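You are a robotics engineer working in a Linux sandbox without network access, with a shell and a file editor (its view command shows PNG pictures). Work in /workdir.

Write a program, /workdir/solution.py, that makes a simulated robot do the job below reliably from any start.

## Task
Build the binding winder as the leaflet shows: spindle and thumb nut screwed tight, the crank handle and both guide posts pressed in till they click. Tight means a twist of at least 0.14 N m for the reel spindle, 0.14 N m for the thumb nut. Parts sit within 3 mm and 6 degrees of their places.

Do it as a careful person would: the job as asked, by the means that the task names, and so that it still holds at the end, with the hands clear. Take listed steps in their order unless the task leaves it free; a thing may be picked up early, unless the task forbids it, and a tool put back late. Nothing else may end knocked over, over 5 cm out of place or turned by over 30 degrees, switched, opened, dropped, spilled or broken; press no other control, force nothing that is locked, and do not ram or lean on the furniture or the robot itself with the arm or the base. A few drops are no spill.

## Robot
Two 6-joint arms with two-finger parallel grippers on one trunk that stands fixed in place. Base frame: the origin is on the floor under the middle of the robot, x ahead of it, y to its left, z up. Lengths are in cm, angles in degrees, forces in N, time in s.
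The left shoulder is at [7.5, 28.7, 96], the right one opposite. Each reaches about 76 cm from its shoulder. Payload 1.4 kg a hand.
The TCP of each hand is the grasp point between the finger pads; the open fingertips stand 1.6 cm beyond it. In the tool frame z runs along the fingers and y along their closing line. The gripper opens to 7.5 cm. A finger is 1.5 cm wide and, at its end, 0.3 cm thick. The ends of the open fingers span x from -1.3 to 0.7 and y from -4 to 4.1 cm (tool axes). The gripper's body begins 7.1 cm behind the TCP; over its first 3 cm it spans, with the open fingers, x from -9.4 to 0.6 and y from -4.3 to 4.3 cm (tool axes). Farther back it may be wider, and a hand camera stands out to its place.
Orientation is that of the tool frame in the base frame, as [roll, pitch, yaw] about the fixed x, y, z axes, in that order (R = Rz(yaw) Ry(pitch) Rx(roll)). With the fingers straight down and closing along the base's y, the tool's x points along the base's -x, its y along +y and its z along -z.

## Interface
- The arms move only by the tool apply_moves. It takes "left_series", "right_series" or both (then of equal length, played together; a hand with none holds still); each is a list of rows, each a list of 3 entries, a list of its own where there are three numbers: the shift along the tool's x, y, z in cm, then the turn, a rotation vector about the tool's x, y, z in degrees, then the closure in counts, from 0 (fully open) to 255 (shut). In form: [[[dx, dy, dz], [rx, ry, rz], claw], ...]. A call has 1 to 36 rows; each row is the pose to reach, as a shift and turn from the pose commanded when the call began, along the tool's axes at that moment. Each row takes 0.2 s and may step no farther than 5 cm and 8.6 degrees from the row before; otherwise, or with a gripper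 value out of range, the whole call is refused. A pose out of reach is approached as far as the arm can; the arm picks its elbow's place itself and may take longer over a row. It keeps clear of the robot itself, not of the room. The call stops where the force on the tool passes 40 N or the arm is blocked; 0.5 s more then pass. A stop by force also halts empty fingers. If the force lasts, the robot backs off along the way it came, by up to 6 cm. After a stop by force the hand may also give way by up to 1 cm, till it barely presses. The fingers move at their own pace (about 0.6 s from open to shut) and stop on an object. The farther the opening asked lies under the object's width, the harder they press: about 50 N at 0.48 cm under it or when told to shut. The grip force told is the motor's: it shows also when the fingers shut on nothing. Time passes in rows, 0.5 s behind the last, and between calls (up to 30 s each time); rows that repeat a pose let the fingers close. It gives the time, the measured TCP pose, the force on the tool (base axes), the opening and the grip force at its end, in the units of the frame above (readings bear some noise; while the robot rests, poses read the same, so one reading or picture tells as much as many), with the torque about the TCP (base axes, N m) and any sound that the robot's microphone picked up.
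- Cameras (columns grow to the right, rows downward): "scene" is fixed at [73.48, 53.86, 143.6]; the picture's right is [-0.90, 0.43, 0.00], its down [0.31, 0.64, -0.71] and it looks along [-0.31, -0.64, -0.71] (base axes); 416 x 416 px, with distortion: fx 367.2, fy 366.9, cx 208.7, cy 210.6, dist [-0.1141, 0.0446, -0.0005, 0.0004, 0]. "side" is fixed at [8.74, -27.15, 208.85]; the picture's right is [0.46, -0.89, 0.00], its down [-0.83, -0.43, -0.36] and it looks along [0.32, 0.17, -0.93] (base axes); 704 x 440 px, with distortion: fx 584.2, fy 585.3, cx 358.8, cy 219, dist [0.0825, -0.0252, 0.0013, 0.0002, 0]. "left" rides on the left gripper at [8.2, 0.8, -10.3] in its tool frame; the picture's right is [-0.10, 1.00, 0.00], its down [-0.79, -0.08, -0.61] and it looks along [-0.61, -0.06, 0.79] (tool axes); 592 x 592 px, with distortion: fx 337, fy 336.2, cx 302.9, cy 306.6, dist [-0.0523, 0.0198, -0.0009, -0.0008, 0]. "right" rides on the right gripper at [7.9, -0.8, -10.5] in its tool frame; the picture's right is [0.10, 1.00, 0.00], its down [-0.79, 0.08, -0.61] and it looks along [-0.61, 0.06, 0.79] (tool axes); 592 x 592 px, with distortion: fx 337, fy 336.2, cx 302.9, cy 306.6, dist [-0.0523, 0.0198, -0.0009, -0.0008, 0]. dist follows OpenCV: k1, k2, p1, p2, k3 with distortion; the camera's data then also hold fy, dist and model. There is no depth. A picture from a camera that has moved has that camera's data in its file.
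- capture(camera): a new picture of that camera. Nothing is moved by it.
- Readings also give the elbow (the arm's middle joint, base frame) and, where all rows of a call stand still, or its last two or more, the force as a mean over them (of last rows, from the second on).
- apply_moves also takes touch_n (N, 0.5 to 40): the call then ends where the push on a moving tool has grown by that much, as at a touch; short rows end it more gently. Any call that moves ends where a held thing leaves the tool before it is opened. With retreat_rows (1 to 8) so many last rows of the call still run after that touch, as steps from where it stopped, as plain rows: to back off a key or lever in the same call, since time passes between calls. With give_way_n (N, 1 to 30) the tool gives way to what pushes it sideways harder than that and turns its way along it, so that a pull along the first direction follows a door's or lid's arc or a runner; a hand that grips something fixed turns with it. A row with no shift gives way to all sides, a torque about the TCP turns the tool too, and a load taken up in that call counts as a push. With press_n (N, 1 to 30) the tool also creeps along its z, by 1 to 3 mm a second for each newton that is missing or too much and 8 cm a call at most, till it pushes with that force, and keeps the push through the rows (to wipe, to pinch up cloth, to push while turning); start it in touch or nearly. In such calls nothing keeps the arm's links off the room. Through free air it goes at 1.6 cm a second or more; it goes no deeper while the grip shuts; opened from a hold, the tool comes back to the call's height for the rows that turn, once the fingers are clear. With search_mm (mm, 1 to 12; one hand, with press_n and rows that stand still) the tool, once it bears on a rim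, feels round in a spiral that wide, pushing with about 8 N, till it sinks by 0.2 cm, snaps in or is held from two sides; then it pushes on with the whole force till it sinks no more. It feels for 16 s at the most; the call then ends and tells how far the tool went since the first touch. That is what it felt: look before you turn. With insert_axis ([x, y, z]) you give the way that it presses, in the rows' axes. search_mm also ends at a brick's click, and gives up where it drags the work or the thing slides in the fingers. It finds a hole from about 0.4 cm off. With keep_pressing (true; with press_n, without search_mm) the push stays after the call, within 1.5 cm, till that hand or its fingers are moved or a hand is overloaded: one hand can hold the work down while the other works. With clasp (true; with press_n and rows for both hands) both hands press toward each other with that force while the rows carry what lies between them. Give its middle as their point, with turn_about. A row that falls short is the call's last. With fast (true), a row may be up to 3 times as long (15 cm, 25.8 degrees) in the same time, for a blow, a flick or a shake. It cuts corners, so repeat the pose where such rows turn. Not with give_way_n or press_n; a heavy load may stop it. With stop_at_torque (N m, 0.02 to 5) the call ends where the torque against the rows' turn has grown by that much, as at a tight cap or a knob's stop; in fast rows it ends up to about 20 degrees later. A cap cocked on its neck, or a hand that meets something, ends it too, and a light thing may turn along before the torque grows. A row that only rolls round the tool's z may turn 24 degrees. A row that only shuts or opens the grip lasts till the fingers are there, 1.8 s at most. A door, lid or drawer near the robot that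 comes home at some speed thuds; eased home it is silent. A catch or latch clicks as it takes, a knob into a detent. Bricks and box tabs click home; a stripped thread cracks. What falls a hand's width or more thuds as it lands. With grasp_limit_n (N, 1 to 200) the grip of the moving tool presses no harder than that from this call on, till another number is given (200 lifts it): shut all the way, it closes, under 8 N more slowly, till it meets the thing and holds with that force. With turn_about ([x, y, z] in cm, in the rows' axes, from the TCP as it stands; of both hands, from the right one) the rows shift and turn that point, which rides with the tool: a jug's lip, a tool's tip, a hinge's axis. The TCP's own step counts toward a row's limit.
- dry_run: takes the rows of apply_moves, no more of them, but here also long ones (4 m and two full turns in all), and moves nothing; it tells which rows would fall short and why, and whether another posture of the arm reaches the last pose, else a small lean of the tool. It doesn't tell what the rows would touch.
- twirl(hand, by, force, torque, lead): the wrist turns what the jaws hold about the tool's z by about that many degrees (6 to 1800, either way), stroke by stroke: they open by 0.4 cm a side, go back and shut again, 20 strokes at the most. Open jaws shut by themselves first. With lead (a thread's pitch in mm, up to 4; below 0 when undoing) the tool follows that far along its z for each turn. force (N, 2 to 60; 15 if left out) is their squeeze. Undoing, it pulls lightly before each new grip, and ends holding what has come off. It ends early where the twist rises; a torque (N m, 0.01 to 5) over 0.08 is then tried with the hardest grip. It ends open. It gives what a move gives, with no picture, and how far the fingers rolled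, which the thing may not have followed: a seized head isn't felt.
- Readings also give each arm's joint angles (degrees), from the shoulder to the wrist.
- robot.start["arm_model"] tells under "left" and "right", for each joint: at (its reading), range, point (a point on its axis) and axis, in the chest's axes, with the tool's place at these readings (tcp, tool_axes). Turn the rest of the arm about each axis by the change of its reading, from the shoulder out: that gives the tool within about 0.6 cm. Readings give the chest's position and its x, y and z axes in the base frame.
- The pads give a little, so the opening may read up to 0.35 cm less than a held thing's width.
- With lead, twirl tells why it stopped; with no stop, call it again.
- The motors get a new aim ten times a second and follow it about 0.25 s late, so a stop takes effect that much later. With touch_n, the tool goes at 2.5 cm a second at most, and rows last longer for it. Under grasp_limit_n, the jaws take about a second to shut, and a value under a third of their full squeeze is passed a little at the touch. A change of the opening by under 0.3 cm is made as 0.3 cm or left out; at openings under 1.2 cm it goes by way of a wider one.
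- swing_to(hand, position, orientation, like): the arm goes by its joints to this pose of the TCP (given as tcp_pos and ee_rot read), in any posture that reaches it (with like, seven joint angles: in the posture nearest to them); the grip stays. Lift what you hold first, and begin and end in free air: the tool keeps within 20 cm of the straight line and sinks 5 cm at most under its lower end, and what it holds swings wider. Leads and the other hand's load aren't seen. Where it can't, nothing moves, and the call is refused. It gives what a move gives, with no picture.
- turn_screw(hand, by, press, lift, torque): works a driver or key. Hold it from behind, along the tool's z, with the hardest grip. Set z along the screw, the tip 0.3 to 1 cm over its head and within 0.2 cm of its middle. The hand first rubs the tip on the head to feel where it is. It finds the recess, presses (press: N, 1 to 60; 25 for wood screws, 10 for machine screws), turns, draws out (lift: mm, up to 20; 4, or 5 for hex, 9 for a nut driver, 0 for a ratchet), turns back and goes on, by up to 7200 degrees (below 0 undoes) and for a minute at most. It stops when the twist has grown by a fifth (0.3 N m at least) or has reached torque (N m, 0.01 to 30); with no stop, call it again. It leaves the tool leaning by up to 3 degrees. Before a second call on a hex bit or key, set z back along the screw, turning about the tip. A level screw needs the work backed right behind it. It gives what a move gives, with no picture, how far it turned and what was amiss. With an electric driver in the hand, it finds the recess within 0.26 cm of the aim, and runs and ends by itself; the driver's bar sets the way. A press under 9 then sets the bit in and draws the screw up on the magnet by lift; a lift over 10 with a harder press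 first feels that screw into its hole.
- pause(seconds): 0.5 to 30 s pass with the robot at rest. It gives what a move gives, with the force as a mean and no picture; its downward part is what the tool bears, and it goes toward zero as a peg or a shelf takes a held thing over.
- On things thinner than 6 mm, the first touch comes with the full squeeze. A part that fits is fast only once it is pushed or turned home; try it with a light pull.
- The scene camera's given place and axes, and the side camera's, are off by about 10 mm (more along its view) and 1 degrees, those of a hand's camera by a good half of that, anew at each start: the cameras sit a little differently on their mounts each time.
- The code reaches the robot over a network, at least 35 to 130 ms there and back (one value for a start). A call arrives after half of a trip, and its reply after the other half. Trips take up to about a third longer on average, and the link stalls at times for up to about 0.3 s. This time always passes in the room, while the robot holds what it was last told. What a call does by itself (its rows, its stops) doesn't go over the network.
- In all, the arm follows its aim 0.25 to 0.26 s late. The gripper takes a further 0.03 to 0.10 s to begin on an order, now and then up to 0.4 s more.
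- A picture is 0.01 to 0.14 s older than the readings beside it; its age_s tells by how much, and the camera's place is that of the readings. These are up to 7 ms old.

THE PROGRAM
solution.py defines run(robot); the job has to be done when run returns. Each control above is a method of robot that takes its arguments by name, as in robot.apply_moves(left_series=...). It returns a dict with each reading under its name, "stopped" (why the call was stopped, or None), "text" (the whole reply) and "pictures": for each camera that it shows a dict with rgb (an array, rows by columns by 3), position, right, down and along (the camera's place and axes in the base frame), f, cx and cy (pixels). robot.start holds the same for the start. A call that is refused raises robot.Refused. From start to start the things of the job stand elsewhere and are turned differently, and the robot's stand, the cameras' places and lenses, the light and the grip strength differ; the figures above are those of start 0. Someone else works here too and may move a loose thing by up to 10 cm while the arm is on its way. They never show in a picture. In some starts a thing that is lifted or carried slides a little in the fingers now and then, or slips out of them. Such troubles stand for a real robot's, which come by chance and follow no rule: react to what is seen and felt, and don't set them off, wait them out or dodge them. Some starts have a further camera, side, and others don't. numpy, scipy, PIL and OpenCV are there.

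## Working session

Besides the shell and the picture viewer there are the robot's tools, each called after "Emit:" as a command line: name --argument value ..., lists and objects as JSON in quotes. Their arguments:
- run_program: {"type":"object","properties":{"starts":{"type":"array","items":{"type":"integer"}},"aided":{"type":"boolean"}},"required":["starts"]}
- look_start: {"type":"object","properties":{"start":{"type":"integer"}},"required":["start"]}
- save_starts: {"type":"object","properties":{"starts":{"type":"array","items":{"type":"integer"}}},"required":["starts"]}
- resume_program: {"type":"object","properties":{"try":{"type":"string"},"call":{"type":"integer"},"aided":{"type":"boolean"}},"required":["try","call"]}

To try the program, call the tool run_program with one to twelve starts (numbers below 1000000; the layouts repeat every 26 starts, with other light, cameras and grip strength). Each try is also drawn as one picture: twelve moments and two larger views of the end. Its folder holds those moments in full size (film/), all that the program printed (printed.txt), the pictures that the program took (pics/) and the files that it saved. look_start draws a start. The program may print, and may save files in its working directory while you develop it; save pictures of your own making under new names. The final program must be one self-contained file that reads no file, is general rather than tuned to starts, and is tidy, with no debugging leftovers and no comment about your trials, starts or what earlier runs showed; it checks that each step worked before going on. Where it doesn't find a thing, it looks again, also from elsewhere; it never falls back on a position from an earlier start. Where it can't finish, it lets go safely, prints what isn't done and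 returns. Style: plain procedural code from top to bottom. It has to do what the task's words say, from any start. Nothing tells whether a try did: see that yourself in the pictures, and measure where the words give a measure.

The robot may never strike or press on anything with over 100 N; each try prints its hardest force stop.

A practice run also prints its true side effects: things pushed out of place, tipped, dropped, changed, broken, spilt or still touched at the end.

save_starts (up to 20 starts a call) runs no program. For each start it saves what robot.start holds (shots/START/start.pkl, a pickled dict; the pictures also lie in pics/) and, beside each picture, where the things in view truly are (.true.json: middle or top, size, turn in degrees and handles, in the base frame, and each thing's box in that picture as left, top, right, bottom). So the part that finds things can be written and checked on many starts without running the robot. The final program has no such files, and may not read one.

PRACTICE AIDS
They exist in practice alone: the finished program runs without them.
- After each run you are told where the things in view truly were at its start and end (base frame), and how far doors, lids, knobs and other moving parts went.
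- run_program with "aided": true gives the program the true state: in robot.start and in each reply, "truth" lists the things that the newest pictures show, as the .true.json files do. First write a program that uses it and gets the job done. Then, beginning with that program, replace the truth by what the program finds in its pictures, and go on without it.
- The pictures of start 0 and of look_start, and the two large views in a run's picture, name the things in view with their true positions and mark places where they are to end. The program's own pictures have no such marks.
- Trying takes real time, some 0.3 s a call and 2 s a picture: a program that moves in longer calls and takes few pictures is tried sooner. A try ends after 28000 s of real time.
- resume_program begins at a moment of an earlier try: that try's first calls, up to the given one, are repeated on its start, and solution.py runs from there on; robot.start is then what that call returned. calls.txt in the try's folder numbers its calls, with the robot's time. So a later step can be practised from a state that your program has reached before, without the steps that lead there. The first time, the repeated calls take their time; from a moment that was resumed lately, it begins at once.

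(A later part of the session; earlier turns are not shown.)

```bash
cd /workdir; sed -n 561,1090p final.py
```

```text
                out = np.array([np.cos(a), np.sin(a), 0])
                add_line(r0 * out + (x, y, z0), r1 * out + (x, y, z1))
    if form.box:
        c = form.bodies[-1].points
        for i, j in [(i, i + bit) for i in range(8) for bit in (1, 2, 4) if not i & bit]:
            add_line(c[i], c[j])
    points, ways = np.vstack(points), np.vstack(ways)
    seen = ~blocked(points, eye, [(np.eye(4), body) for body in form.bodies], -.01)
    return points[seen], ways[seen]


# ---------------------------------------------------------------- cameras and the mat's grid

def make_view(picture):
    U, _, V = np.linalg.svd(np.column_stack([picture["right"], picture["down"], picture["along"]]))
    K = np.array([[picture["f"], 0, picture["cx"]], [0, picture.get("fy", picture["f"]), picture["cy"]], [0, 0, 1.0]])
    return SimpleNamespace(T=pose(picture["position"], U @ V), K=K, dist=np.array(picture.get("dist", np.zeros(5)), float),
                           rgb=picture["rgb"], smooth=cv2.GaussianBlur(picture["rgb"].astype(np.float32), (0, 0), 1.0))


def project(view, points, T=None):
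    """Pixels of world points; what lies behind or far beside the camera lands outside the picture."""
    T = view.T if T is None else T
    c = (np.asarray(points, float) - T[:3, 3]) @ T[:3, :3]
    x, y = c[..., 0] / np.maximum(c[..., 2], 1e-3), c[..., 1] / np.maximum(c[..., 2], 1e-3)
    k1, k2, p1, p2, k3 = view.dist
    r2 = np.minimum(x * x + y * y, 2.2)
    g = 1 + r2 * (k1 + r2 * (k2 + r2 * k3))
    bent = np.stack([x * g + 2 * p1 * x * y + p2 * (r2 + 2 * x * x), y * g + p1 * (r2 + 2 * y * y) + 2 * p2 * x * y], -1)
    return np.where(c[..., 2:] > 1, np.clip(bent, -5, 5), -5) * view.K[[0, 1], [0, 1]] + view.K[:2, 2]


def rays(view, pixels):
    flat = cv2.undistortPointsIter(np.asarray(pixels, float).reshape(-1, 1, 2), view.K, view.dist, None, None, (3, 20, 1e-9))
    return np.column_stack([flat.reshape(-1, 2), np.ones(len(flat))])


def drop(T, directions, z=MAT_Z):
    """Where camera rays meet a level plane."""
    d = directions @ T[:3, :3].T
    return T[:2, 3] + d[:, :2] * ((z - T[2, 3]) / np.minimum(d[:, 2], -.02))[:, None]


def in_picture(view, pixels, margin=3):
    return ((pixels > margin) & (pixels < np.array(view.rgb.shape[1::-1]) - 1 - margin)).all(-1)


def pick_pixels(image, pixels):
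    flat = np.asarray(pixels, np.float32).reshape(-1, 2)
    padded = np.resize(flat, (len(flat) // 1024 + 1, 1024, 2))
    values = cv2.remap(image, padded, None, cv2.INTER_LINEAR, borderMode=cv2.BORDER_REPLICATE)
    return values.reshape((-1,) + image.shape[2:])[:len(flat)].reshape(pixels.shape[:-1] + image.shape[2:])


def is_blue(colours):
    r, g, b = np.moveaxis(colours, -1, 0)
    return (b > 1.28 * r + 3) & (b > 1.13 * g) & (g > 1.08 * r)


def grid_points(view):
    """Points on the mat's light lines, and the lines' directions there."""
    blue = cv2.morphologyEx(is_blue(view.smooth).astype(np.uint8), cv2.MORPH_CLOSE, np.ones((3, 3), np.uint8))
    inside = cv2.erode(blue, np.ones((7, 7), np.uint8), borderValue=0) > 0
    if inside.sum() < 500:
        return np.zeros((0, 2)), np.zeros((0, 2))
    light = np.log(view.rgb.astype(np.float32).sum(2) + 30)
    gx, gy, xx, xy, yy = (gaussian_filter(light, 1.4, order=o) for o in ((0, 1), (1, 0), (0, 2), (1, 1), (2, 0)))
    angle = .5 * np.arctan2(-2 * gaussian_filter(xy * inside, 2.5), -gaussian_filter((xx - yy) * inside, 2.5))
    nx, ny = np.cos(angle), np.sin(angle)
    ridge = -(xx * nx * nx + 2 * xy * nx * ny + yy * ny * ny)
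    offset = (gx * nx + gy * ny) / np.maximum(ridge, 1e-9)
    y, x = np.nonzero(inside & (np.abs(offset) < .55) & (ridge > max(.004, 2.5 * np.median(np.abs(ridge[inside])))))
    if len(x) < 50:
        return np.zeros((0, 2)), np.zeros((0, 2))
    points = np.column_stack([x + (nx * offset)[y, x], y + (ny * offset)[y, x]])
    some = points[::1 + len(points) // 3000]
    reach, near = cKDTree(points).query(some, 9)
    centred = points[near] - points[near].mean(1, keepdims=True)
    spread, way = np.linalg.eigh(np.einsum("nki,nkj->nij", centred, centred) / 9)
    straight = (spread[:, 0] < .12) & (reach[:, -1] < 9)
    return some[straight], way[straight, :, 1]


def whole_cells(view, T):
    """By how many cells the camera must shift for the mat's border to fit, and how clear that is."""
    shift, clear = np.zeros(2), np.zeros(2)
    cells = np.array([0, -1, 1, -2, 2])
    for a in (0, 1):
        along = np.arange(-MAT_HALF[1 - a], MAT_HALF[1 - a], .25)
        X = np.zeros((5, 2, 2, len(along), 3)) + [*world.mat, MAT_Z]
        X[..., 1 - a] += along
        X[..., a] += (np.outer([-1, 1], MAT_HALF[a] + np.array([-.45, .45])) - CELL * cells[:, None, None])[..., None]
        pixels = project(view, X, T)
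        blue, seen = is_blue(pick_pixels(view.smooth, pixels)), in_picture(view, pixels).all(2)
        score = (seen * (1 * (blue[:, :, 0] & ~blue[:, :, 1]) - blue[:, :, 1])).sum((1, 2)) - 3 * np.abs(cells)
        shift[a], clear[a] = CELL * cells[np.argmax(score)], np.diff(np.sort(score))[-1]
    return shift, clear


def locate_on_grid(view, rough):
    """The camera's pose and its covariance from the grid alone, or None. A rough start is first searched around."""
    pixels, way = grid_points(view)
    if len(pixels) < 40:
        return None
    at, along, across = rays(view, pixels), rays(view, pixels + way), rays(view, pixels + way[:, ::-1] * [1, -1])
    spot = drop(view.T, at)
    keep = (norm(drop(view.T, across) - spot) < CELL / 7) & (np.abs(spot - world.mat) < MAT_HALF + (9 if rough else -1.5)).all(1)
    at, along, across = at[keep], along[keep], across[keep]
    if len(at) < (300 if rough else 40):
        return None
    n, origin, d = np.arange(len(at)), world.mat + [CELL / 2, 0], np.zeros(6)

    def slants(turn):
        T = nudged(view.T, np.r_[turn, 0, 0, 0])
        a, b = drop(T, along) - drop(T, at), drop(T, across) - drop(T, at)
        axis = (np.abs(a[:, 1]) < np.abs(a[:, 0])).astype(int)
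        return np.degrees(np.arctan(a[n, axis] / (b[n, axis] + 1e-12))), axis

    if rough:
        d[:3] = least_squares(lambda turn: np.r_[slants(turn)[0], turn] / 3, d[:3], loss="cauchy").x
    slant, axis = slants(d[:3])
    good = np.abs(slant) < 8
    if good.sum() < 30:
        return None
    if rough:
        spot = drop(nudged(view.T, d), at)
        weight = good / (1 + (norm(spot - np.median(spot[good], axis=0)) / 8) ** 2)
        lifts = np.arange(-2.5, 2.51, .1)
        waves = weight * np.exp(2j * np.pi / CELL * np.outer(1 + lifts / (view.T[2, 3] - MAT_Z), (spot - view.T[:2, 3])[n, axis]))
        waves = np.column_stack([waves[:, axis == a].sum(1) for a in (0, 1)])
        best = np.argmax(np.abs(waves).sum(1))
        d[3:5] = (origin - view.T[:2, 3] - np.angle(waves[best]) * CELL / 2 / np.pi + CELL / 2) % CELL - CELL / 2
        d[5] = lifts[best]

    def misses(d):
        T = nudged(view.T, d)
        spot = drop(T, at)
        off = ((spot - origin)[n, axis] + CELL / 2) % CELL - CELL / 2
        return (off / np.maximum(np.abs((drop(T, across) - spot)[n, axis]), 1e-3))[good]

    loose = np.array([3, 3, 3, 1.5, 1.5, 1.5]) * (1 if rough else .3)
    for scale in (3, 1.5, .6):
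        fit = least_squares(lambda d: np.r_[misses(d) / scale, d / loose], d, loss="cauchy", max_nfev=15)
        d = fit.x
    if np.mean(np.abs(misses(d)) < 1) < .75:
        return None
    clear = np.full(2, np.inf)
    if rough:
        shift, clear = whole_cells(view, nudged(view.T, d))
        d[3:5] += shift
    lines = fit.jac[:-6]
    return nudged(view.T, d), np.linalg.inv(lines.T @ lines / 8 + np.diag(1 / (3 * loose) ** 2)), clear


def camera_model(hand, q, side, x):
    return true_tool(hand, q, side, x) @ camera_mount(hand, x)


def camera_slopes(hand, q, side):
    """The modelled camera poses, and how they move with each error parameter."""
    x = world.arm[hand].error
    T = camera_model(hand, q, side, x)
    slopes = [gap_between(camera_model(hand, q, side, x + e * 1e-4), T) / 1e-4 for e in np.eye(len(x))]
    return T, np.stack(slopes, -1)


def joint_scatter(slopes):
    """The covariance of the camera's pose that no calibration removes."""
    J = slopes[..., :6] * JOINT_NOISE
    return J @ np.swapaxes(J, -1, -2) + np.diag([.02] * 3 + [.012] * 3) ** 2


def calibrate(hand):
    """Fits the arm's error model to all the pictures located so far."""
    arm = world.arm[hand]
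    q, side, T, cov = (np.array(column) for column in zip(*arm.sights))
    for _ in range(3 if len(q) < 12 else 1):
        model, slopes = camera_slopes(hand, q, side)
        white = np.linalg.inv(np.linalg.cholesky(cov + joint_scatter(slopes)))
        miss, A = (white @ gap_between(T, model)[..., None])[..., 0], white @ slopes
        step = np.zeros(30)
        weight = np.ones(len(q))
        for _ in range(4):
            normal = np.einsum("n,nki,nkj->ij", weight, A, A) + np.diag(ERROR_SPREAD ** -2)
            step = np.linalg.solve(normal, np.einsum("n,nki,nk->i", weight, A, miss) + (ERROR_MEAN - arm.error) / ERROR_SPREAD ** 2)
            weight = 1 / (1 + ((miss - A @ step) ** 2).sum(1) / 25)
        arm.error, arm.spread = arm.error + step, np.linalg.inv(normal)


def glance(hand):
    """Takes a hand picture, placed by the joint readings alone."""
    view = make_view(world.robot.capture(camera=hand)["pictures"][hand])
    view.hand, view.T = hand, tool(hand) @ camera_mount(hand, world.arm[hand].error)
    view.hands = {h: (tool(h), world.arm[h].gap) for h in HANDS}
    return view


def look(hand):
    """Takes a hand picture and locates it, which refines the arm's calibration."""
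    arm, view = world.arm[hand], glance(hand)
    model, slopes = camera_slopes(hand, arm.q, arm.side)
    doubt = slopes @ arm.spread @ slopes.T
    rough = np.sqrt(np.diag(doubt))[:3].max() > .25
    view.T = model
    found = locate_on_grid(view, rough) or (None if rough else locate_on_grid(view, True))
    if found:
        T, cov, clear = found
        sure = np.sqrt(np.diag(doubt))[3:5] < .45
        T[:2, 3] -= sure * CELL * np.round((T[:2, 3] - model[:2, 3]) / CELL)
        found = (sure | (clear > 12)).all()
    if found:
        if np.sqrt(np.diag(cov))[:3].max() < .3:
            arm.sights.append((arm.q, arm.side, T, cov))
            calibrate(hand)
            model, slopes = camera_slopes(hand, arm.q, arm.side)
        prior = 2 * joint_scatter(slopes) + slopes @ arm.spread @ slopes.T
        pull = np.linalg.solve(prior + cov, gap_between(T, model))
        view.T = nudged(model, prior @ pull)
        arm.slack = 2 * JOINT_NOISE ** 2 * (slopes[:, :6].T @ pull)
    else:
        view.T = tool(hand) @ camera_mount(hand, arm.error)
    view.hands[hand] = view.T @ inv(camera_mount(hand, arm.error)), arm.gap
    return view


# ---------------------------------------------------------------- fitting shapes to pictures

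def form_of(name):
    return SHAPES[name.rstrip("12")]


def place_of(name):
    """A thing's pose in the world, also while a hand holds it."""
    for hand, arm in world.arm.items():
        if arm.held == name:
            return tool(hand) @ arm.grip
    return world.things[name]


def moved_to(name, T):
    """Records a thing's pose. What stands in the base or the block goes along with it."""
    box = form_of(name).box
    if box and name in world.things:
        back = inv(world.things[name])
        for other, place in world.things.items():
            x, y, z = (back @ place)[:3, 3]
            if abs(x) < box[0] / 2 and abs(y) < box[1] / 2 and z > .4:
                world.things[other] = T @ back @ place
    world.things[name] = T


def bodies_except(*names):
    return [(place_of(name), body) for name in world.things if name not in names for body in form_of(name).bodies]


def edges_for(view, name, T):
    """The outline of a thing at T, with its points a few pixels apart in the view."""
    eye, form = view.T[:3, 3], form_of(name)
    return outline(form, carry(inv(T), eye), max(norm(eye - T[:3, 3]) / view.K[0, 0] * 4, .5 if form.box else 0))


def visible_edges(view, name, T):
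    """Edge points of a thing at T that the view shows: in the thing's frame, as pixels, and the edges' normals."""
    eye, (local, ways) = view.T[:3, 3], edges_for(view, name, T)
    points = carry(T, local)
    pixels = project(view, points)
    along = project(view, points + .05 * ways @ T[:3, :3].T) - pixels
    k = np.nonzero(in_picture(view, pixels, 8) & (norm(along) > 1e-4))[0]
    k = k[~blocked(points[k], eye, [b for hand, (S, gap) in view.hands.items() for b in hand_bodies(S, gap, hand != view.hand)], .1)]
    k = k[~blocked(points[k], eye, bodies_except(name, "cream" * (name == "socket")), -.06)]
    return local[k], pixels[k], unit(along[k])[:, ::-1] * [1, -1]


def exposure(name, T, views):
    """How much of a thing at T the views would show, counted in whole outlines."""
    return sum(len(visible_edges(view, name, T)[0]) / max(len(edges_for(view, name, T)[0]), 1) for view in views)


def contrast(view, pixels, normals):
    """How sharply the colour changes across an edge at these pixels, relative to the brightness."""
    a, b = pick_pixels(view.smooth, pixels + normals), pick_pixels(view.smooth, pixels - normals)
    return norm(a - b) / (norm(a + b) / 2 + 60)


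def find_edges(view, pixels, normals, reach):
    """How far along each normal the nearest clear edge lies, and how clear it is (0 to 1)."""
    steps = np.arange(-reach - .5, reach + .51, .5)
    across = pixels[:, None] + steps[:, None] * normals[:, None]
    along = 1.5 * normals[:, None, ::-1] * [1, -1]
    sharp = sum(contrast(view, across + k * along, normals[:, None]) for k in (-1, 0, 1)) / 3
    left, middle, right = sharp[:, :-2], sharp[:, 1:-1], sharp[:, 2:]
    score = ((middle >= left) & (middle > right)) * np.minimum(middle, .2 + .2 * middle) * np.exp(-(steps[1:-1] / reach) ** 2)
    n, k = np.arange(len(pixels)), score.argmax(1)
    fine = .25 * (left - right)[n, k] / np.minimum((left - 2 * middle + right)[n, k], -1e-9)
    return steps[k + 1] + fine.clip(-.25, .25), (score[n, k] > 0) * np.clip((middle[n, k] - .025) / .08, 0, 1)


def frame_in(view, hand):
    return np.eye(4) if hand is None else view.hands[hand][0]


def edge_scores(name, T, candidates, views, step, hand=None):
    """How well the edges agree at each of several poses near T, which lie about step apart."""
    score = np.zeros(len(candidates))
    for view in views:
        F = frame_in(view, hand)
        local, _, normals = visible_edges(view, name, F @ T)
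        if len(local):
            k = slice(None, None, len(local) // 120 + 1)
            pixels = project(view, carry(F @ candidates, local[k]))
            width = max(1.5, .6 * step * view.K[0, 0] / norm((F @ T)[:3, 3] - view.T[:3, 3]))
            score += np.minimum(contrast(view, pixels, width * normals[k]), .3).mean(1) * min(1, 2 * exposure(name, F @ T, [view]))
    return score


def fit_pose(name, T, views, spread, hand=None, reaches=(6, 4, 3, 2, 2), about=None):
    """Fits a thing's pose (in the tool frame, if hand is given) to the edges in the views.

    spread tells how far it may be from T, as a turn about the point `about` on its axis and a shift.
    Returns the pose and the share of its outline that was found. The holding hand's own camera is not
    trusted for the distance: a seventh unknown takes up the size at which it sees the thing."""
    pivot = pose((0, 0, form_of(name).top / 2 if about is None else about))
    start, d, share = T @ pivot, np.zeros(7), 0
    prior = np.diag(np.r_[spread, .6] ** -2.0)
    for reach in reaches:
        trials, found = nudged(start, d[:6] + np.eye(7, 6, -1) * 1e-3) @ inv(pivot), []
        for view in views:
            F = frame_in(view, hand)
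            sight = unit(start[:3, 3] - (inv(F) @ view.T)[:3, 3]) * (view.hand == hand)
            seen = F @ pose(d[6] * sight) @ trials
            local, pixels, normals = visible_edges(view, name, seen[0])
            if len(local) > 3:
                rows = (((project(view, carry(seen[1:], local)) - pixels) * normals).sum(-1) / 1e-3).T
                found.append((np.column_stack([rows, rows[:, 3:] @ sight]), *find_edges(view, pixels, normals, reach),
                              np.full(len(local), min(1, (60 if hand is None else 25) / len(local)))))
        if not found:
            return trials[0], 0
        A, miss, clear, count = (np.concatenate(column) for column in zip(*found))
        step = np.zeros(7)
        for scale in (reach / 2, reach / 3, reach / 3):
            weight = .5 * clear / (1 + ((miss - A @ step) / scale) ** 2) ** 2
            step = np.linalg.solve((A.T * weight) @ A + prior, A.T @ (weight * miss) - prior @ d)
        d = d + step
        share = np.average((clear > .3) & (np.abs(miss - A @ step) < 1.2), weights=count)
    return nudged(start, d[:6]) @ inv(pivot), share


def fit_nearby(name, T, views, spread, content):
    """Like fit_pose. A fit can cling to the wrong edges, so one whose share is under content is tried again from places around."""
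    best = fit_pose(name, T, views, spread)
    for step in np.vstack([circle(.6, 0, count=6), circle(1.2, 0, count=10)]) if best[1] < content else ():
        other, share = fit_pose(name, shifted(T, step), views, spread)
        if share > best[1] + .05:
            best = other, share
    return best


# ---------------------------------------------------------------- free space and ways through it

MAP_STEP, MAP_CORNER, MAP_SIZE = .25, np.array([-10.0, -90.0]), np.array([480, 720])
MAP = MAP_CORNER + MAP_STEP * np.moveaxis(np.indices(MAP_SIZE), 0, -1)
MARGINS = np.array([0, .25, .5, 1, 1.5, 2.25], np.float32)
AZIMUTHS = np.arange(-180, 180, 10.0)
PARKED = np.array([42, -8, 100, 72, 0, 0.0])
JOINT_RANGE = np.array([[-95, -40, 28, -85, -70, -112], [95, 100, 160, 85, 70, 112]])


def map_cells(points):
    cells = np.clip(np.rint((points[..., :2] - MAP_CORNER) / MAP_STEP).astype(int), 0, MAP_SIZE - 1)
    return cells[..., 0], cells[..., 1]


def table_heights(*without):
    """The heights of the table and of the things that rest on it."""
    heights = (MAT_Z - .3 * (np.abs(MAP - world.mat) > MAT_HALF).any(-1) - 3 * (MAP[..., 0] < world.mat[0] - 20.2)).astype(np.float32)
    for T, body in bodies_except(*without, *(arm.held for arm in world.arm.values())):
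        points = carry(T, body.points)
        cells = cv2.convexHull(np.rint((points[:, :2] - MAP_CORNER) / MAP_STEP * 16).astype(np.int32)[:, ::-1].copy())
        heights = np.maximum(heights, cv2.fillConvexPoly(np.zeros_like(heights), cells, float(points[:, 2].max()), shift=4))
    return heights


def relief(*without):
    """The heights that the arms keep above, grown sideways by each of the margins."""
    x, ahead, aside = MAP[..., 0], MAP[..., 0] - world.mat[0], np.abs(MAP[..., 1] - world.mat[1])
    leaflet = (aside < 27) * np.clip((ahead - MAT_HALF[0] - 1.9) * 1.75, 0, 28)
    beside_mat = 35 * ((aside > MAT_HALF[1] + 6) & (ahead > 8))
    own_shelf = (x < 18) * 12 + (x < 11) * 20
    in_room = np.max([leaflet, beside_mat, own_shelf, 0 * x + world.unseen], axis=0)
    heights = np.maximum(table_heights(*without), MAT_Z + in_room - 3 * ((in_room == 0) & (ahead < -21)))
    discs = [cv2.getStructuringElement(cv2.MORPH_ELLIPSE, (2 * int(m / MAP_STEP) + 1,) * 2) for m in MARGINS]
    return np.stack([cv2.dilate(heights.astype(np.float32), disc) for disc in discs], -1)


def clearance(ground, points):
    return np.minimum(MARGINS, points[..., 2:].astype(np.float32) - ground[map_cells(points)]).max(-1)


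def link_skin(hand, q):
    """Points round the forearm and the wrist."""
    elbow, wrist, neck = np.moveaxis(chain(hand, q)[1][..., 2:5, None, :], -3, 0)
    middles = np.concatenate([elbow + (wrist - elbow) * np.array([[0, .25, .5, .7, .85]]).T, wrist + (neck - wrist) * np.array([[0, .33, .67, 1]]).T], -2)
    ball = 4.5 * unit(np.vstack([np.eye(3), -np.eye(3), circle(1, -1, count=6)]))
    return (middles[..., None, :] + ball).reshape(middles.shape[:-2] + (-1, 3))


def arm_skin(hand, q, gap=None):
    """Points on the arm, the hand and what it holds."""
    arm = world.arm[hand]
    points = hand_skin(arm.gap if gap is None else gap)
    if arm.held:
        points = np.vstack([points, carry(arm.grip, form_of(arm.held).skin)])
    return np.concatenate([carry(true_tool(hand, q, 0, arm.error), points), link_skin(hand, q)], -2)


def apart(hand, points, claimed=()):
    """How near these points of an arm come to the other arm, as it stands and in the postures claimed for it."""
    other = arm_skin(OTHER[hand], np.array([world.arm[OTHER[hand]].q, *claimed]))
    return np.minimum(cKDTree(other.reshape(-1, 3)).query(points, distance_upper_bound=8)[0].min(-1), 8)


def joint_line(*postures):
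    return np.vstack([np.linspace(a, b, int(np.abs(b - a).max() / 2) + 2)[k > 0:] for k, (a, b) in enumerate(zip(postures, postures[1:]))])


def route(hand, goal, gap, detours=150):
    """A joint path to goal that keeps clear of everything, over it where needed; None if there is none."""
    start, ground = world.arm[hand].q, relief()
    ends = arm_skin(hand, np.array([start, goal]), gap)
    if apart(hand, ends[1]) < 4:
        return None
    at_ends, least_apart = clearance(ground, ends).min(1, keepdims=True), min(6, apart(hand, ends).min() - .3)

    def is_free(*postures):
        points = arm_skin(hand, joint_line(*postures), gap)
        wanted = np.minimum(1.4, (at_ends - .55 + .3 * norm(points[:, None] - ends)).min(1))
        return (clearance(ground, points) >= wanted).all() and apart(hand, points).min() > least_apart

    tucked = [np.r_[q[0], PARKED[1:4], q[4:]] for q in (start, goal)]
    ways = [(start, goal)]
    for lift in (5, 10, 16, 24, 34):
        a, b = (np.array([q[0], max(q[1] - lift, min(q[1], -25)), *q[2:]]) for q in (start, goal))
        ways += [(start, a, b, goal)] + [(start, a, *tucked, b, goal)] * (lift > 12)
    for way in ways:
        if is_free(*way):
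            return joint_line(*way)
    swerves = np.random.default_rng(0).normal([0, -10, 0, 0, 0, 0], [7, 10, 16, 16, 12, 14], (detours, 6))
    vias = [next((via for via in np.clip(end + swerves, *JOINT_RANGE) if is_free(end, via) and is_free(via, tuck)), None)
            for end, tuck in zip((start, goal), tucked)]
    if vias[0] is None or vias[1] is None or not is_free(*tucked):
        return None
    return joint_line(start, vias[0], *([] if is_free(*vias) else tucked), vias[1], goal)


def travel(hand, goal, opening=None, strict=True):
    """Takes the arm through free air to these joint readings, with the fingers as narrow as they may be on the way."""
    arm = world.arm[hand]
    gap = arm.gap if opening is None else min(arm.gap, opening)
    path = route(hand, goal, gap)
    if path is None and not is_parked(OTHER[hand]) and world.arm[OTHER[hand]].held is None:
        park(OTHER[hand])
        path = route(hand, goal, gap)
    if path is None:
        raise Trouble("no free way for the " + hand + " arm")
    rows = paced(hand, path, 2.6 if arm.held else 3.8)
    if opening is not None:
        opening = np.where(np.arange(len(rows)) < len(rows) - 4, min(arm.opening, opening), opening)
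    if not drive(hand, rows, opening) and (strict or world.halted):
        raise Trouble("the " + hand + " arm was stopped on its way")


def parking(hand):
    return PARKED * [SIDE[hand], 1, 1, 1, 1, 1]


def is_parked(hand):
    return np.abs(world.arm[hand].q - parking(hand)).max() < 4


def park(hand):
    if not is_parked(hand):
        travel(hand, parking(hand))


def strain(q, room):
    """How awkward a posture is."""
    return np.where(room > .3, 3 * np.exp(-room / 5) + (q[..., 4] / 60) ** 2 + (q[..., 5] / 110) ** 2, np.inf)


def viewpoints(hand, point, distance, azimuth, pitch, claimed=()):
    """Joint readings from which the hand's camera sees a point, the best first, with their costs."""
    D, A, P = (a.ravel() for a in np.meshgrid(distance * np.array([1, 1.2, 1.5, 1.9]), AZIMUTHS, np.arange(-30, 61, 10.0)))
    R = tool_axes(A, P)
    sight = R @ spin(1, -18)[:, 2]
    T = pose(point - D[:, None] * sight - R @ world.arm[hand].mount[:3, 3], R)
    q, room = joints_for(hand, T)
    aside = np.abs(wrap(A[:, None] - np.atleast_1d(azimuth))).min(1)
    cost = strain(q, room - 2) + (aside / 30) ** 2 + ((P - pitch) / 20) ** 2 + 4 * (D / distance - 1)
    order, ground, found = np.argsort(cost)[:np.isfinite(cost).sum()], relief(), []
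    for k in (order[first:first + 100] for first in range(0, len(order), 100)):
        points = arm_skin(hand, q[k], 7.5)
        distances = apart(hand, points, claimed)
        free = (clearance(ground, points).min(-1) > 1.6) & (distances > world.arms_apart)
        found += [(cost[i] + (8 - d) / 2, q[i], point - D[i] * sight[i]) for i, d in zip(k[free], distances[free])]
        if len(found) > 40:
            break
    return sorted(found, key=lambda f: f[0])


def look_at(hand, points, names, azimuth, pitch, distance, claimed=()):
    """Takes the hand's camera to where it sees these points of the named things well, and looks. Returns that view in a list, or none."""
    points, other = np.reshape(points, (-1, 3)), OTHER[hand]
    in_front = hand_bodies(tool(other), world.arm[other].gap) + bodies_except(*names)
    found = viewpoints(hand, points.mean(0), distance, azimuth, pitch, claimed)
    for _, q, _ in sorted(found, key=lambda f: f[0] + 25 * blocked(points, f[2], in_front, .1).mean())[:6]:
        if route(hand, q, world.arm[hand].gap, 40) is not None:
            travel(hand, q, 7.5, strict=False)
            view = look(hand)
            return [view] if in_picture(view, project(view, points.mean(0)), 60) else []
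    return []


def way_off(T):
    """The direction nearest to straight up in which open fingers leave what is between them."""
    return unit(UP - T[..., :3, 1] * T[..., 2:3, 1])


def above(hand, T, gap, least=2.5):
    """The nearest pose from which the hand can travel: straight over T or, for an empty hand, also back from it."""
    ground, steps = relief(), np.arange(0, 16, .5)
```

```bash
cd /workdir; sed -n 1091,1560p final.py
```

```text
    up, back = way_off(T), -T[:3, 2]
    ways = np.array([up] if world.arm[hand].held else [up, unit(up + back), back, unit(back - up * (back @ up - .3))])
    poses = pose(steps[:, None] * ways[:, None]) @ T
    q, room = joints_for(hand, poses)
    ease = np.minimum(clearance(ground, arm_skin(hand, q, gap)).min(-1), 1.5)
    usable = np.logical_and.accumulate((room >= np.minimum(.2, room[:, :1])) & (ease >= np.minimum(ease[:, :1], .25) - .01), 1)
    worth = 10 * ease + 3 * np.minimum(steps, least) - .3 * steps - .5 * np.arange(len(ways))[:, None]
    return poses[np.unravel_index(np.where(usable, worth, -np.inf).argmax(), worth.shape)]


def rise(hand, least=2.5):
    glide(hand, above(hand, tool(hand), world.arm[hand].gap, least), 1.0)


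# ---------------------------------------------------------------- finding the things

def find_mat():
    """Finds the middle of the blue mat in new pictures of all the cameras."""
    x, y = np.meshgrid(np.arange(15, 100, .5), np.arange(-70, 70, .5), indexing="ij")
    votes = np.zeros(x.shape, np.float32)
    for camera in world.robot.start["pictures"]:
        view = make_view(world.robot.capture(camera=camera)["pictures"][camera])
        pixels = project(view, np.stack([x, y, 0 * x + MAT_Z], -1))
        colours = pick_pixels(view.smooth, pixels)
        pale = (colours.min(-1) > .75 * colours.max(-1)) & (colours.min(-1) > 90)
        votes += in_picture(view, pixels) * (is_blue(colours) - .5 * pale - .05)
    score = cv2.boxFilter(votes, -1, tuple(int(n) for n in 4 * MAT_HALF[::-1] + 1), normalize=False, borderType=cv2.BORDER_CONSTANT)
    if score.max() < 800:
        raise Trouble("the mat is not in view")
    best = np.unravel_index(score.argmax(), score.shape)
    world.mat = np.array([x[best], y[best]])


def survey(hand, swing):
    """Looks over this hand's side of the mat from many postures, each swung round by that angle."""
    views = []
    for ahead, aside, turn, pitch, distance in ((-14, 36, 20, 0, 28), (-8, 38, -10, 15, 28), (-9, 27, -25, 5, 30), (7, 29, 25, 25, 30),
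                                                (9, 14, -35, 30, 28), (-11, 12, 40, -10, 27), (-2, 22, 0, 45, 34), (10, 2, 30, 35, 30),
                                                (-10, -2, -40, 10, 27), (3, -8, 0, 25, 32), (-13, 20, -70, 15, 27), (0, 8, 65, 15, 27)):
        point = np.array([world.mat[0] + ahead, world.mat[1] + SIDE[hand] * aside, MAT_Z])
        found = viewpoints(hand, point, distance, heading(point - shoulder(hand)) + SIDE[hand] * (turn + swing), pitch)
        if found:
            travel(hand, found[0][1], 7.5)
            views.append(look(hand))
    return views


# For each thing: its colour, and which of its bodies have it.
LOOKS = {"base": ("wood", slice(2, 3)), "block": ("wood", slice(1)), "teal": ("teal", slice(2)), "cream": ("cream", slice(3)),
         "roll": ("pink", slice(1)), "spacer": ("red", slice(1)), "nut": ("brass", slice(2)), "spindle": ("black", slice(2)),
         "crank": ("black", slice(2, 4)), "post": ("steel", slice(3))}


def enough(name):
    """The share of its outline that must be found. Bare steel and black on black give few edges."""
    return {"spindle": .36, "crank": .55}.get(name, .5)


def core_of(name):
    """The vertices of the coloured part of a thing, and their middle."""
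    points = np.unique(np.vstack([body.points for body in form_of(name).bodies[LOOKS[name.rstrip("12")][1]]]), axis=0)
    return points, (points.min(0) + points.max(0)) / 2


def colour_of(view, kind):
    """Where the picture shows that colour, once the mat has been given its usual blue."""
    sample = view.smooth[::4, ::4].reshape(-1, 3)
    blue = is_blue(sample)
    r, g, b = np.moveaxis(view.smooth * ([60, 85, 130] / np.median(sample[blue], axis=0) if blue.sum() > 50 else 1) + 1, -1, 0)
    green, blue = g / r, b / r
    pixels = np.moveaxis(np.indices(r.shape)[::-1, ::8, ::8], 0, -1)
    on_mat = (np.abs(drop(view.T, rays(view, pixels)) - world.mat) < MAT_HALF - .5).all(1)
    on_mat = cv2.resize(on_mat.reshape(pixels.shape[:2]).astype(np.float32), r.shape[::-1])
    grey = (np.abs(green - 1.06) < .15) & (np.abs(blue - 1.15) < .3)
    return {"wood": (green > .7) & (green < .93) & (blue > .5) & (blue < green - .08), "teal": (green > 1.5) & (b < 1.25 * g),
            "cream": grey & (r > 175 - 65 * on_mat), "pink": (green > .42) & (green < .88) & (blue > green - .02), "red": (green < .48) & (blue < .55),
            "brass": (green > .62) & (green < 1.2) & (blue < np.where(r > 200, .66, .58) * green), "black": (blue < 1.55) & (blue > .75) & (green > .85) & (g < 72),
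            "steel": binary_opening(grey & (r > 55), np.ones((4, 4)))}[kind]


def screen(view, name):
    """For each pixel: up to what height other things may hide this one there. It is huge on the hands and on things of like colour."""
    fronts = [(999, T, body) for hand, (S, gap) in view.hands.items() for T, body in hand_bodies(S, gap, hand != view.hand)]
    for other in set(world.things) - {name}:
        T, alike = place_of(other), LOOKS[other.rstrip("12")][0] == LOOKS[name.rstrip("12")][0]
        fronts += [(999 if alike else carry(T, body.points)[:, 2].max(), T, body) for body in form_of(other).bodies]
    heights = np.zeros(view.rgb.shape[:2], np.float32)
    for height, T, body in sorted(fronts, key=lambda front: front[0]):
        points = carry(T, body.points)
        pixels = project(view, points[(points - view.T[:3, 3]) @ view.T[:3, 2] > 1])
        if len(pixels) > 2:
            cv2.fillConvexPoly(heights, cv2.convexHull(np.rint(pixels).astype(np.int32)), float(height))
    return cv2.dilate(heights, np.ones((5, 5), np.uint8))


def colour_masks(name, views):
    return [(view, np.dstack([colour_of(view, LOOKS[name.rstrip("12")][0]).astype(np.float32), screen(view, name)])) for view in views]


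def votes_for(points, masks):
    """The share of the views in which each point shows the thing's colour, of those in which it would."""
    hits, seen = 0, .4
    for view, mask in masks:
        pixels = project(view, points)
        colour, hidden = np.moveaxis(pick_pixels(mask, pixels), -1, 0)
        weight = in_picture(view, pixels) * (hidden < 150) / (1 + (norm(points - view.T[:3, 3]) / 45) ** 4)
        hits, seen = hits + weight * colour, seen + weight * np.where(hidden < points[..., 2], 1, np.maximum(colour, .15))
    return hits / seen


def best_patches(name, masks, ground):
    """Where on the table a patch of the thing's colour and size stands out best; for a box, also how it is turned.

    Shadows are black too, but narrow."""
    box, size, black = form_of(name).box, np.ptp(core_of(name)[0], axis=0), name in ("spindle", "crank")
    grid = np.stack(np.meshgrid(np.arange(-19.8, 23, .33), np.arange(-47, 47, .33), indexing="ij"), -1) + world.mat
    reach = int(1.5 * size[0]) + 8
    cells = np.moveaxis(np.indices((2 * reach + 1,) * 2) - reach, 0, -1) * .33
    scores, yaws = [], []
    for lift in [box[2] - .2] if box else np.arange(.5, size.max() / 2 + 1.5, .8)[:5]:
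        votes = votes_for(np.dstack([grid, ground[map_cells(grid)] + lift]), masks).astype(np.float32)
        broad = cv2.morphologyEx(votes, cv2.MORPH_OPEN, cv2.getStructuringElement(cv2.MORPH_ELLIPSE, (5, 5))) if black else votes
        for yaw in np.arange(-90, 90, 5.0) if box else [0]:
            outside = (np.abs(cells @ spin(2, yaw)[:2, :2]) - size[:2] / 2).max(-1) if box else norm(cells) - .4 * size[0]
            inner, rim = outside < 0, (outside > (.3 if box else .8)) & (outside < 2)
            scores.append(cv2.filter2D(.3 * votes + .7 * broad, -1, inner / inner.sum()) - .8 * cv2.filter2D(votes, -1, rim / rim.sum()))
            yaws.append(yaw)
    off_mat = (np.abs(grid - world.mat) > MAT_HALF).any(-1)
    score, patches = np.max(scores, axis=0) * np.where(off_mat, .85 if black else .6, 1), []
    while len(patches) < 4 + 2 * black and score.max() > .12:
        k = np.unravel_index(score.argmax(), score.shape)
        patches.append(pose([*grid[k], MAT_Z], spin(2, yaws[np.argmax([s[k] for s in scores])])))
        score[norm(grid - grid[k]) < max(2.5, size.max() / 2)] = 0
    return patches


def border_distances(mask):
    """For each pixel of a colour mask: how far the border of its patches is, holes aside."""
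    patches = binary_fill_holes(cv2.morphologyEx(mask[..., 0].astype(np.uint8), cv2.MORPH_OPEN, np.ones((3, 3), np.uint8))).astype(np.uint8)
    return np.dstack([sum(cv2.distanceTransform(side, cv2.DIST_L2, 3) for side in (patches, 1 - patches)), mask[..., 1]])


def silhouette_scores(points, borders, slack):
    """For sets of vertices: how near their outermost ones lie to the border of the colour (0 to 1)."""
    ways, score = circle(1, 0, count=14)[:, :2], 0
    for view, border in borders:
        pixels = project(view, points)
        tips = np.take_along_axis(pixels, (pixels @ ways.T).argmax(1)[..., None], 1)
        distance, hidden = np.moveaxis(pick_pixels(border, tips), -1, 0)
        miss = distance * norm(points.mean((0, 1)) - view.T[:3, 3]) / view.K[0, 0] / slack
        score = score + np.where(in_picture(view, tips) & (hidden < points[..., 2].mean(1, keepdims=True) + 3), 1 / (1 + miss ** 2), .4).mean(1)
    return score / len(borders)


def shaft_scores(poses, borders):
    """How clearly a bar shows along the spindle's shaft at each of these poses (0 to 1)."""
    points, score = carry(poses, np.outer(np.arange(2.5, 10.6, .8), UP)), 0
    for view, border in borders:
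        side = unit(np.cross(poses[:, None, :3, 2], points - view.T[:3, 3]))
        pixels = project(view, points + np.array([-1, -.3, .3, 1])[:, None, None, None] * side)
        a, b, c, d = pick_pixels(view.smooth, pixels)
        bar = np.minimum(norm(a - b), norm(d - c)) / (norm(a + d) / 2 + 60) * ~(is_blue(b) & is_blue(c))
        score = score + (bar.clip(0, .25) * 4 * in_picture(view, pixels).all(0) * (pick_pixels(border, pixels[1])[..., 1] < points[..., 2])).mean(1)
    return score / len(borders)


def resting_poses(name, spot, borders, ground, slants):
    """Poses near a spot in which the thing rests on something and fits the patches of its colour, the best first.

    Each slant is improved on its own; after every round the worse half drops out."""
    (core, middle), random = core_of(name), np.random.default_rng(0)
    poses, size = pose(spot, slants), norm(core - middle).max()
    for spread in (1, 1, .7, .5, .35, .25, .15):
        steps = random.normal(0, [9, 9, 9, size / 4, size / 4, 0], (max(12, 600 // len(poses)), 6)) * spread
        steps[0], steps[:, :3] = 0, steps[:, :3] * (len(slants) > 2)
        trials = nudged(poses[:, None].repeat(len(steps), 1).reshape(-1, 4, 4), np.tile(steps, (len(poses), 1)))
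        trials[:, 2, 3] += lifts(name, trials @ pose(-middle), ground)
        score = silhouette_scores(carry(trials, core - middle), borders, spread * (.3 + size / 8))
        score -= .08 * carry(trials, [form_of(name).weight - middle])[:, 0, 2]
        if name == "spindle":
            score += .6 * shaft_scores(trials @ pose(-middle), borders)
        score = score.reshape(len(poses), -1)
        order = np.argsort(-score.max(1))[:max(16, len(poses) // 2)]
        poses = trials.reshape(*score.shape, 4, 4)[order, score.argmax(1)[order]]
    distinct = [T for k, T in enumerate(poses) if not k or (poses[:k, :3, 2] @ T[:3, 2]).max() < .98]
    return [T @ pose(-middle) for T in distinct[:3]]


def flipped(name, T):
    middle = core_of(name)[1]
    return T @ pose(middle, spin(0, 180)) @ pose(-middle)


def guesses(name, patch, masks, ground, upright):
    """Rough poses of a thing whose colour shows at a patch on the table: upright ones, or those at any slant."""
    if form_of(name).box:
        poses = [patch, patch @ pose(R=spin(2, 180))][:2 * upright]
        return sorted(poses, key=lambda T: -T[:3, 0] @ world.things[name][:3, 0])[:1] if name in world.things else poses
    near = nearest_views([view for view, _ in masks], patch[:3, 3], 6)
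    borders = [(view, border_distances(mask)) for view, mask in masks if any(view is v for v in near)]
    slants = [spin(2, yaw) @ spin(1, slope) for slope in np.arange(14, 180, 14)
              for yaw in np.arange(0, 360, 14 / np.sin(np.radians(slope)))]
    if not borders:
        return []
    if upright:
        return resting_poses(name, patch[:3, 3], borders, ground, np.eye(3)[None])
    poses = resting_poses(name, patch[:3, 3], borders, ground, np.array(slants))
    poses = [sorted([T, flipped(name, T)], key=tilt) if name != "spindle" else [T] for T in poses]
    return [T for both in poses for T in both[:1 if name in ("spacer", "roll") else 2]]


def fallen_posts(masks, ground):
    """Poses of a post along the narrow strips of steel in space, and how well each suits the pictures."""
    corner, step = np.array([*world.mat - (19.8, 47), MAT_Z]), np.array([.4, .4, .7])
    grid = corner + step * np.moveaxis(np.indices((107, 236, 14)), 0, -1)
    votes = votes_for(grid, masks)
    strips = white_tophat(votes, (7, 7, 1)) * (grid[..., 2] > maximum_filter(ground, 7)[map_cells(grid)] + .2)
    seeds = grid.reshape(-1, 3)[np.argsort(-(strips * (strips == maximum_filter(strips, 3))).ravel())[:160]]
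    slants = np.array([spin(2, yaw) @ spin(1, slope) for slope in range(90, 40, -7) for yaw in range(0, 180 + 180 * (slope < 90), 7)])
    poses = (pose(seeds[:, None, None], slants[:, None]) @ pose(-np.outer(np.linspace(1, 10, 6), UP))).reshape(-1, 4, 4)
    points = carry(poses, np.outer(np.linspace(.7, 10.3, 9), UP))
    scores = map_coordinates(.6 * strips + .4 * votes, np.moveaxis((points - corner) / step, -1, 0), order=1).mean(1)
    over = points[..., 2] - ground[map_cells(points)] - .7
    scores -= .1 * (np.abs(over[:, :5].min(1)) + np.abs(over[:, 4:].min(1)))
    best = np.argsort(-scores)[:4000]
    return poses[best], scores[best] + shaft_scores(poses[best], masks)


def steel_scores(poses, masks):
    """How much more steel shows within a post at these poses than just around it."""
    heights = np.linspace(.3, 10.6, 10)
    within = np.vstack([circle(.35 * (z > 1), z, count=4) for z in heights])
    without = np.vstack([circle(1.1 - .45 * (z < 1), z, count=6) for z in heights] + [circle(.2, z, count=6) for z in (-.5, 11.4)])
    return votes_for(carry(poses, within), masks).mean(-1) - votes_for(carry(poses, without), masks).mean(-1)


def improved(name, T, masks, ground):
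    """The pose near T in which a post rests and best suits the colours and the edges."""
    views = nearest_views([view for view, _ in masks], middle_of(name, T), 6)
    masks, random = [(view, mask) for view, mask in masks if any(view is v for v in views)], np.random.default_rng(0)
    fallen, middle = tilt(T) > 1, core_of(name)[1]
    for spread in (1, 1, .6, .4, .25, .15) if views else ():
        steps = random.normal(0, [7 * fallen] * 3 + [.6, .6, 0], (300, 6)) * spread
        steps[0] = 0
        trials = nudged(T @ pose(middle), steps) @ pose(-middle)
        trials[:, 2, 3] += lifts(name, trials, ground)
        score = 2 * edge_scores(name, T, trials, views, .3 * spread) / len(views)
        T = trials[np.argmax(score + fallen * (steel_scores(trials, masks) - .1 * carry(trials, [middle])[:, 0, 2]))]
    return T


def search_post(name, views):
    """Like search, for a post: in the block, fallen, standing free or leaning in its hole.

    On its end it mirrors the ground, so there only its edges tell."""
    if "block" in world.things:
        taken = [world.things[other][:3, 3] for other in ("post1", "post2") if other != name and other in world.things]
        starts = [T for T in world.things["block"] @ pose(BLOCK_SEATS) if all(norm(T[:3, 3] - p) > 1 for p in taken)]
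        T, share = max((settle_fit(name, T, views, .2) for T in starts), key=lambda fit: fit[1])
        if share > .5:
            return T, share
    if len(views) < 2:
        return None, 0
    masks, ground, starts = colour_masks(name, views), resting_ground(name), []
    feet = np.moveaxis(np.mgrid[-18:19:.35, -38:38:.35], 0, -1).reshape(-1, 2) + world.mat
    upright = pose(np.column_stack([feet, ground[map_cells(feet)]]))
    for poses, scores, count in ((*fallen_posts(masks, ground), 4), (upright, shaft_scores(upright, masks), 2)):
        for _ in range(count):
            T = poses[scores.argmax()]
            scores[norm(carry(poses, [2 * UP, 9 * UP]) - carry(T, [2 * UP, 9 * UP])).max(1) < 3] = -9
            starts += [T] if poses is upright else [T, flipped(name, T)]
    leaning = seat_of(name) @ pose(1.2 * UP, spin(2, AZIMUTHS[:, None]) @ spin(1, np.arange(3, 40, 3))).reshape(-1, 4, 4) @ pose(-.45 * UP)
    starts = [improved(name, T, masks, ground) for T in starts] + [leaning[shaft_scores(leaning, masks).argmax()]]
    fits = [settle_fit(name, T, views) for T in starts]
    T, share = max(((T, share * in_view(name, T, views)) for T, share in fits), key=lambda fit: fit[1])
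    return T if share > enough(name) else None, share


def in_view(name, T, views):
    """Whether the views would show enough of a thing at T to tell that it is there (0 to 1)."""
    return min(1, exposure(name, T, nearest_views(views, middle_of(name, T), 4)) / .7)


def nearest_views(views, point, count):
    shown = [v for v in views if in_picture(v, project(v, point), 15) and not blocked(point[None], v.T[:3, 3], hand_bodies(*v.hands[v.hand], False), .3)[0]]
    return sorted(shown, key=lambda v: norm(v.T[:3, 3] - point))[:count]


def middle_of(name, T):
    return carry(T, form_of(name).top / 2 * UP)


def resting_ground(name):
    return cv2.erode(table_heights(name), np.ones((3, 3), np.uint8))


def lifts(name, poses, ground):
    """By how much a thing at these poses must rise or sink to touch the ground."""
    points = carry(poses, form_of(name).rough)
    return (ground[map_cells(points)] - points[..., 2]).max(-1)


def at_rest(name, T):
    """The pose near T in which a thing's weight lies lowest, over the same spot."""
    middle, ground = carry(T, form_of(name).weight), resting_ground(name)
    for step in (3, .6):
        turns = step * (np.indices((15, 15, 1)).reshape(3, -1).T - [7, 7, 0])
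        poses = pose(middle, rot(turns)) @ pose(-middle) @ T
        rise = lifts(name, poses, ground)
        T = poses[np.argmin(rise + .002 * norm(turns))]
    return shifted(T, lifts(name, T, ground) * UP)


def settle_fit(name, T, views, loose=1.0):
    """Fits a thing that rests somewhere near T. Returns its pose and the share of its outline that was found."""
    views, about = nearest_views(views, middle_of(name, T), 8), core_of(name)[1][2]
    spread = np.array([.1, .1, 4 * loose, loose / 2, loose / 2, .03])
    if tilt(T) < 1:
        T, share = fit_nearby(name, T, views, spread, .72 * (form_of(name).box is not None))
    else:
        free, free_share = fit_pose(name, T, views, [12, 12, 12, .5, .5, .2 if len(views) > 1 else .08], about=about)
        for _ in range(2):
            T = at_rest(name, T)
            T, share = fit_pose(name, T, views, spread if tilt(T) < 1 else [1, 1, 12, .5, .5, .06], about=about)
        if free_share - .12 > share:
            T, share = free, free_share - .12
    if name == "cream":
        turns = T @ pose(R=spin(2, np.arange(0, 360, 1.5)))
        T, share = fit_pose(name, turns[np.argmax(socket_scores(turns, views))], views, spread, reaches=(3, 2, 2))
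    if name.startswith("post") and tilt(T) > 30 and views:
        at_border = (np.abs(middle_of(name, T)[:2] - world.mat) > MAT_HALF - 1.2).any()
        share *= np.interp(steel_scores(T, colour_masks(name, views)), [0, .25, .6], [.3, .88, 1]) * (.75 if at_border else 1)
    return T, share


def socket_scores(turns, views):
    """How well the edges of the cream flange's socket show at each of these poses."""
    score = np.zeros(len(turns))
    rims = [(circle(r, z, *SOCKET[:2], 24), r) for r, z, _, _ in SHAPES["socket"].rims]
    local = np.vstack([ring for ring, _ in rims])
    ways = np.vstack([np.cross(UP, ring - SOCKET) / r for ring, r in rims])
    for view in views:
        pixels = project(view, carry(turns, local))
        normals = unit(project(view, carry(turns, local + .05 * ways)) - pixels)[..., ::-1] * [1, -1]
        shown = in_picture(view, pixels) & (pick_pixels(screen(view, "cream"), pixels) < turns[0, 2, 3] + 1.5)
        sharp = np.minimum(contrast(view, pixels, normals), .12)
        score += (shown * (sharp - sharp[shown].mean())).sum(1) / norm(view.T[:3, 3] - turns[0, :3, 3]) if shown.any() else 0
    return score


def search(name, views):
    """The pose at which the views show a thing best, and its share; no pose if they don't show it."""
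    if name.startswith("post"):
        return search_post(name, views)
    best, most = None, enough(name) - .05
    masks, ground = colour_masks(name, views), resting_ground(name)
    for patch in best_patches(name, masks, ground):
        for upright in (True, False):
            for T in guesses(name, patch, masks, ground, upright) if most < .72 else ():
                T, share = settle_fit(name, T, views)
                share *= in_view(name, T, views)
                if name == "spindle":
                    share *= min(1, .4 + votes_for(carry(T, circle(1.2, .9)), masks).mean())
                if share > most:
                    best, most = T, share + .02
        if most > max(enough(name) + .1, .52):
            break
    return best, most - .02


def find_in(name, views):
    """Finds a thing in the views. Tells whether it did."""
    T = search(name, views)[0]
    if T is not None:
        moved_to(name, T)
    return T is not None


def look_all_over():
    """Views of the whole mat; from other sides each time."""
    views, swing = [], (0, 25, -25)[world.surveys % 3]
    world.surveys += 1
    for hand in HANDS:
        if world.arm[hand].held is None:
            views += survey(hand, swing)
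            park(hand)
    return views


def free_hands(point):
    """The empty hands, the one nearer to the point first."""
    return sorted((hand for hand in HANDS if world.arm[hand].held is None), key=lambda hand: norm(shoulder(hand) - point))


def look_closely(name):
    """A near view of a thing; two from different sides if it does not stand upright."""
    T = world.things[name]
    points = carry(T, np.outer([.1, .5, .9], form_of(name).top * UP))
    for hand in free_hands(points[1]):
        views = []
        for turn in (0,) if tilt(T) < 1 else (-35, 35):
            views += look_at(hand, points, [name], heading(points[1] - shoulder(hand)) + turn, 15, 26 if name == "base" else 19)
        if views:
            return views
    return []


def look_around(point):
    views = []
    for hand in free_hands(point):
        for turn in (-35, 35):
            views += look_at(hand, [*point[:2], MAT_Z + 1], [], heading(point - shoulder(hand)) + turn, 10, 30)
        park(hand)
    return views


def refind(name, views):
    """Finds a thing anew in near views of the place where it was. Returns how far from there it is, and its share."""
    T = world.things[name]
    starts = [T, flipped(name, T)] if name in PRESSED and tilt(T) > 30 else [T]
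    found, share = max((settle_fit(name, start, views) for start in starts), key=lambda fit: fit[1])
    if share < .62:
        other, other_share = search(name, views)
        if other is not None and other_share > share + .02:
            found, share = other, other_share
    if share > enough(name) - .05:
        moved_to(name, found)
    return norm(middle_of(name, found) - middle_of(name, T)), share


def find(name):
    """Makes sure where a thing is. If it isn't where it was, the search goes round that place and then all over the mat."""
    misses = 0
    for _ in range(7):
        views = look_closely(name) if name in world.things else []
        moved, share = refind(name, views) if views else (0, 0)
        if moved < 3 and share > enough(name) - .05 * (misses > 0):
            return
        if moved < 3 or share < enough(name) - .05:
            misses += 1
            if misses > (3 if world.surveys < 7 else 1):
                break
            world.unseen = 6
            views += look_around(world.things[name][:3, 3]) if misses == 1 and name in world.things else look_all_over()
            world.unseen = 0
            find_in(name, views)
    raise Trouble("the " + name + " is not to be found")


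# ---------------------------------------------------------------- places and holds

# The leaflet's steps. For each part: what it goes on and where it sits on that; then, as heights over that seat,
# where it first meets what it goes on, the rims that it has to pass, and where it comes to rest under its own weight.
STEPS = {"spindle": SimpleNamespace(on="base", at=STUD, meets=1.4, rims=[1.35], rests=.75),
         "spacer": SimpleNamespace(on="spindle", at=1.95 * UP, meets=10.1, rims=[10.05, 8.85], rests=0),
         "teal": SimpleNamespace(on="spindle", at=2.85 * UP, meets=9.2, rims=[9.15, 7.95], rests=0),
         "roll": SimpleNamespace(on="spindle", at=3.2 * UP, meets=8.85, rims=[1.25], rests=0),
         "cream": SimpleNamespace(on="spindle", at=8.2 * UP, meets=3.9, rims=[3.8, 2.6], rests=0),
         "nut": SimpleNamespace(on="spindle", at=10.75 * UP, meets=1.25, rims=[1.25], rests=.8),
         "crank": SimpleNamespace(on="cream", at=SOCKET - .75 * UP, meets=.75, rims=[.72], rests=.2),
         "post1": SimpleNamespace(on="base", at=POST_HOLES[0] - 1.2 * UP, meets=1.2, rims=[1.2], rests=.2),
         "post2": SimpleNamespace(on="base", at=POST_HOLES[1] - 1.2 * UP, meets=1.2, rims=[1.2], rests=.2)}
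THREADED, PRESSED, FLAT = ("spindle", "nut"), ("crank", "post1", "post2"), ("spacer", "teal", "cream", "nut")
HOVER = 2.2
RAKE_GAP, RAKE_STROKE = .4, 4.5

# Where a part may be gripped: its width there, the height on its axis, and what speaks against it.
# For flat parts, the height is that of the face which the fingertips must stay above.
GRIPS = {"spindle": [(1.2, 4, 0), (1.2, 6.5, .2), (1.2, 9.3, .6), (3.6, 1.15, 1)], "roll": [(5.6, 3.6, 0), (5.6, 4.8, .5)],
         "crank": [(1.8, 2.4, 0)], "post": [(1.4, 9.3, 0), (1.4, 6.5, .3), (1.4, 4, 3), (1.4, 2, 4)],
```

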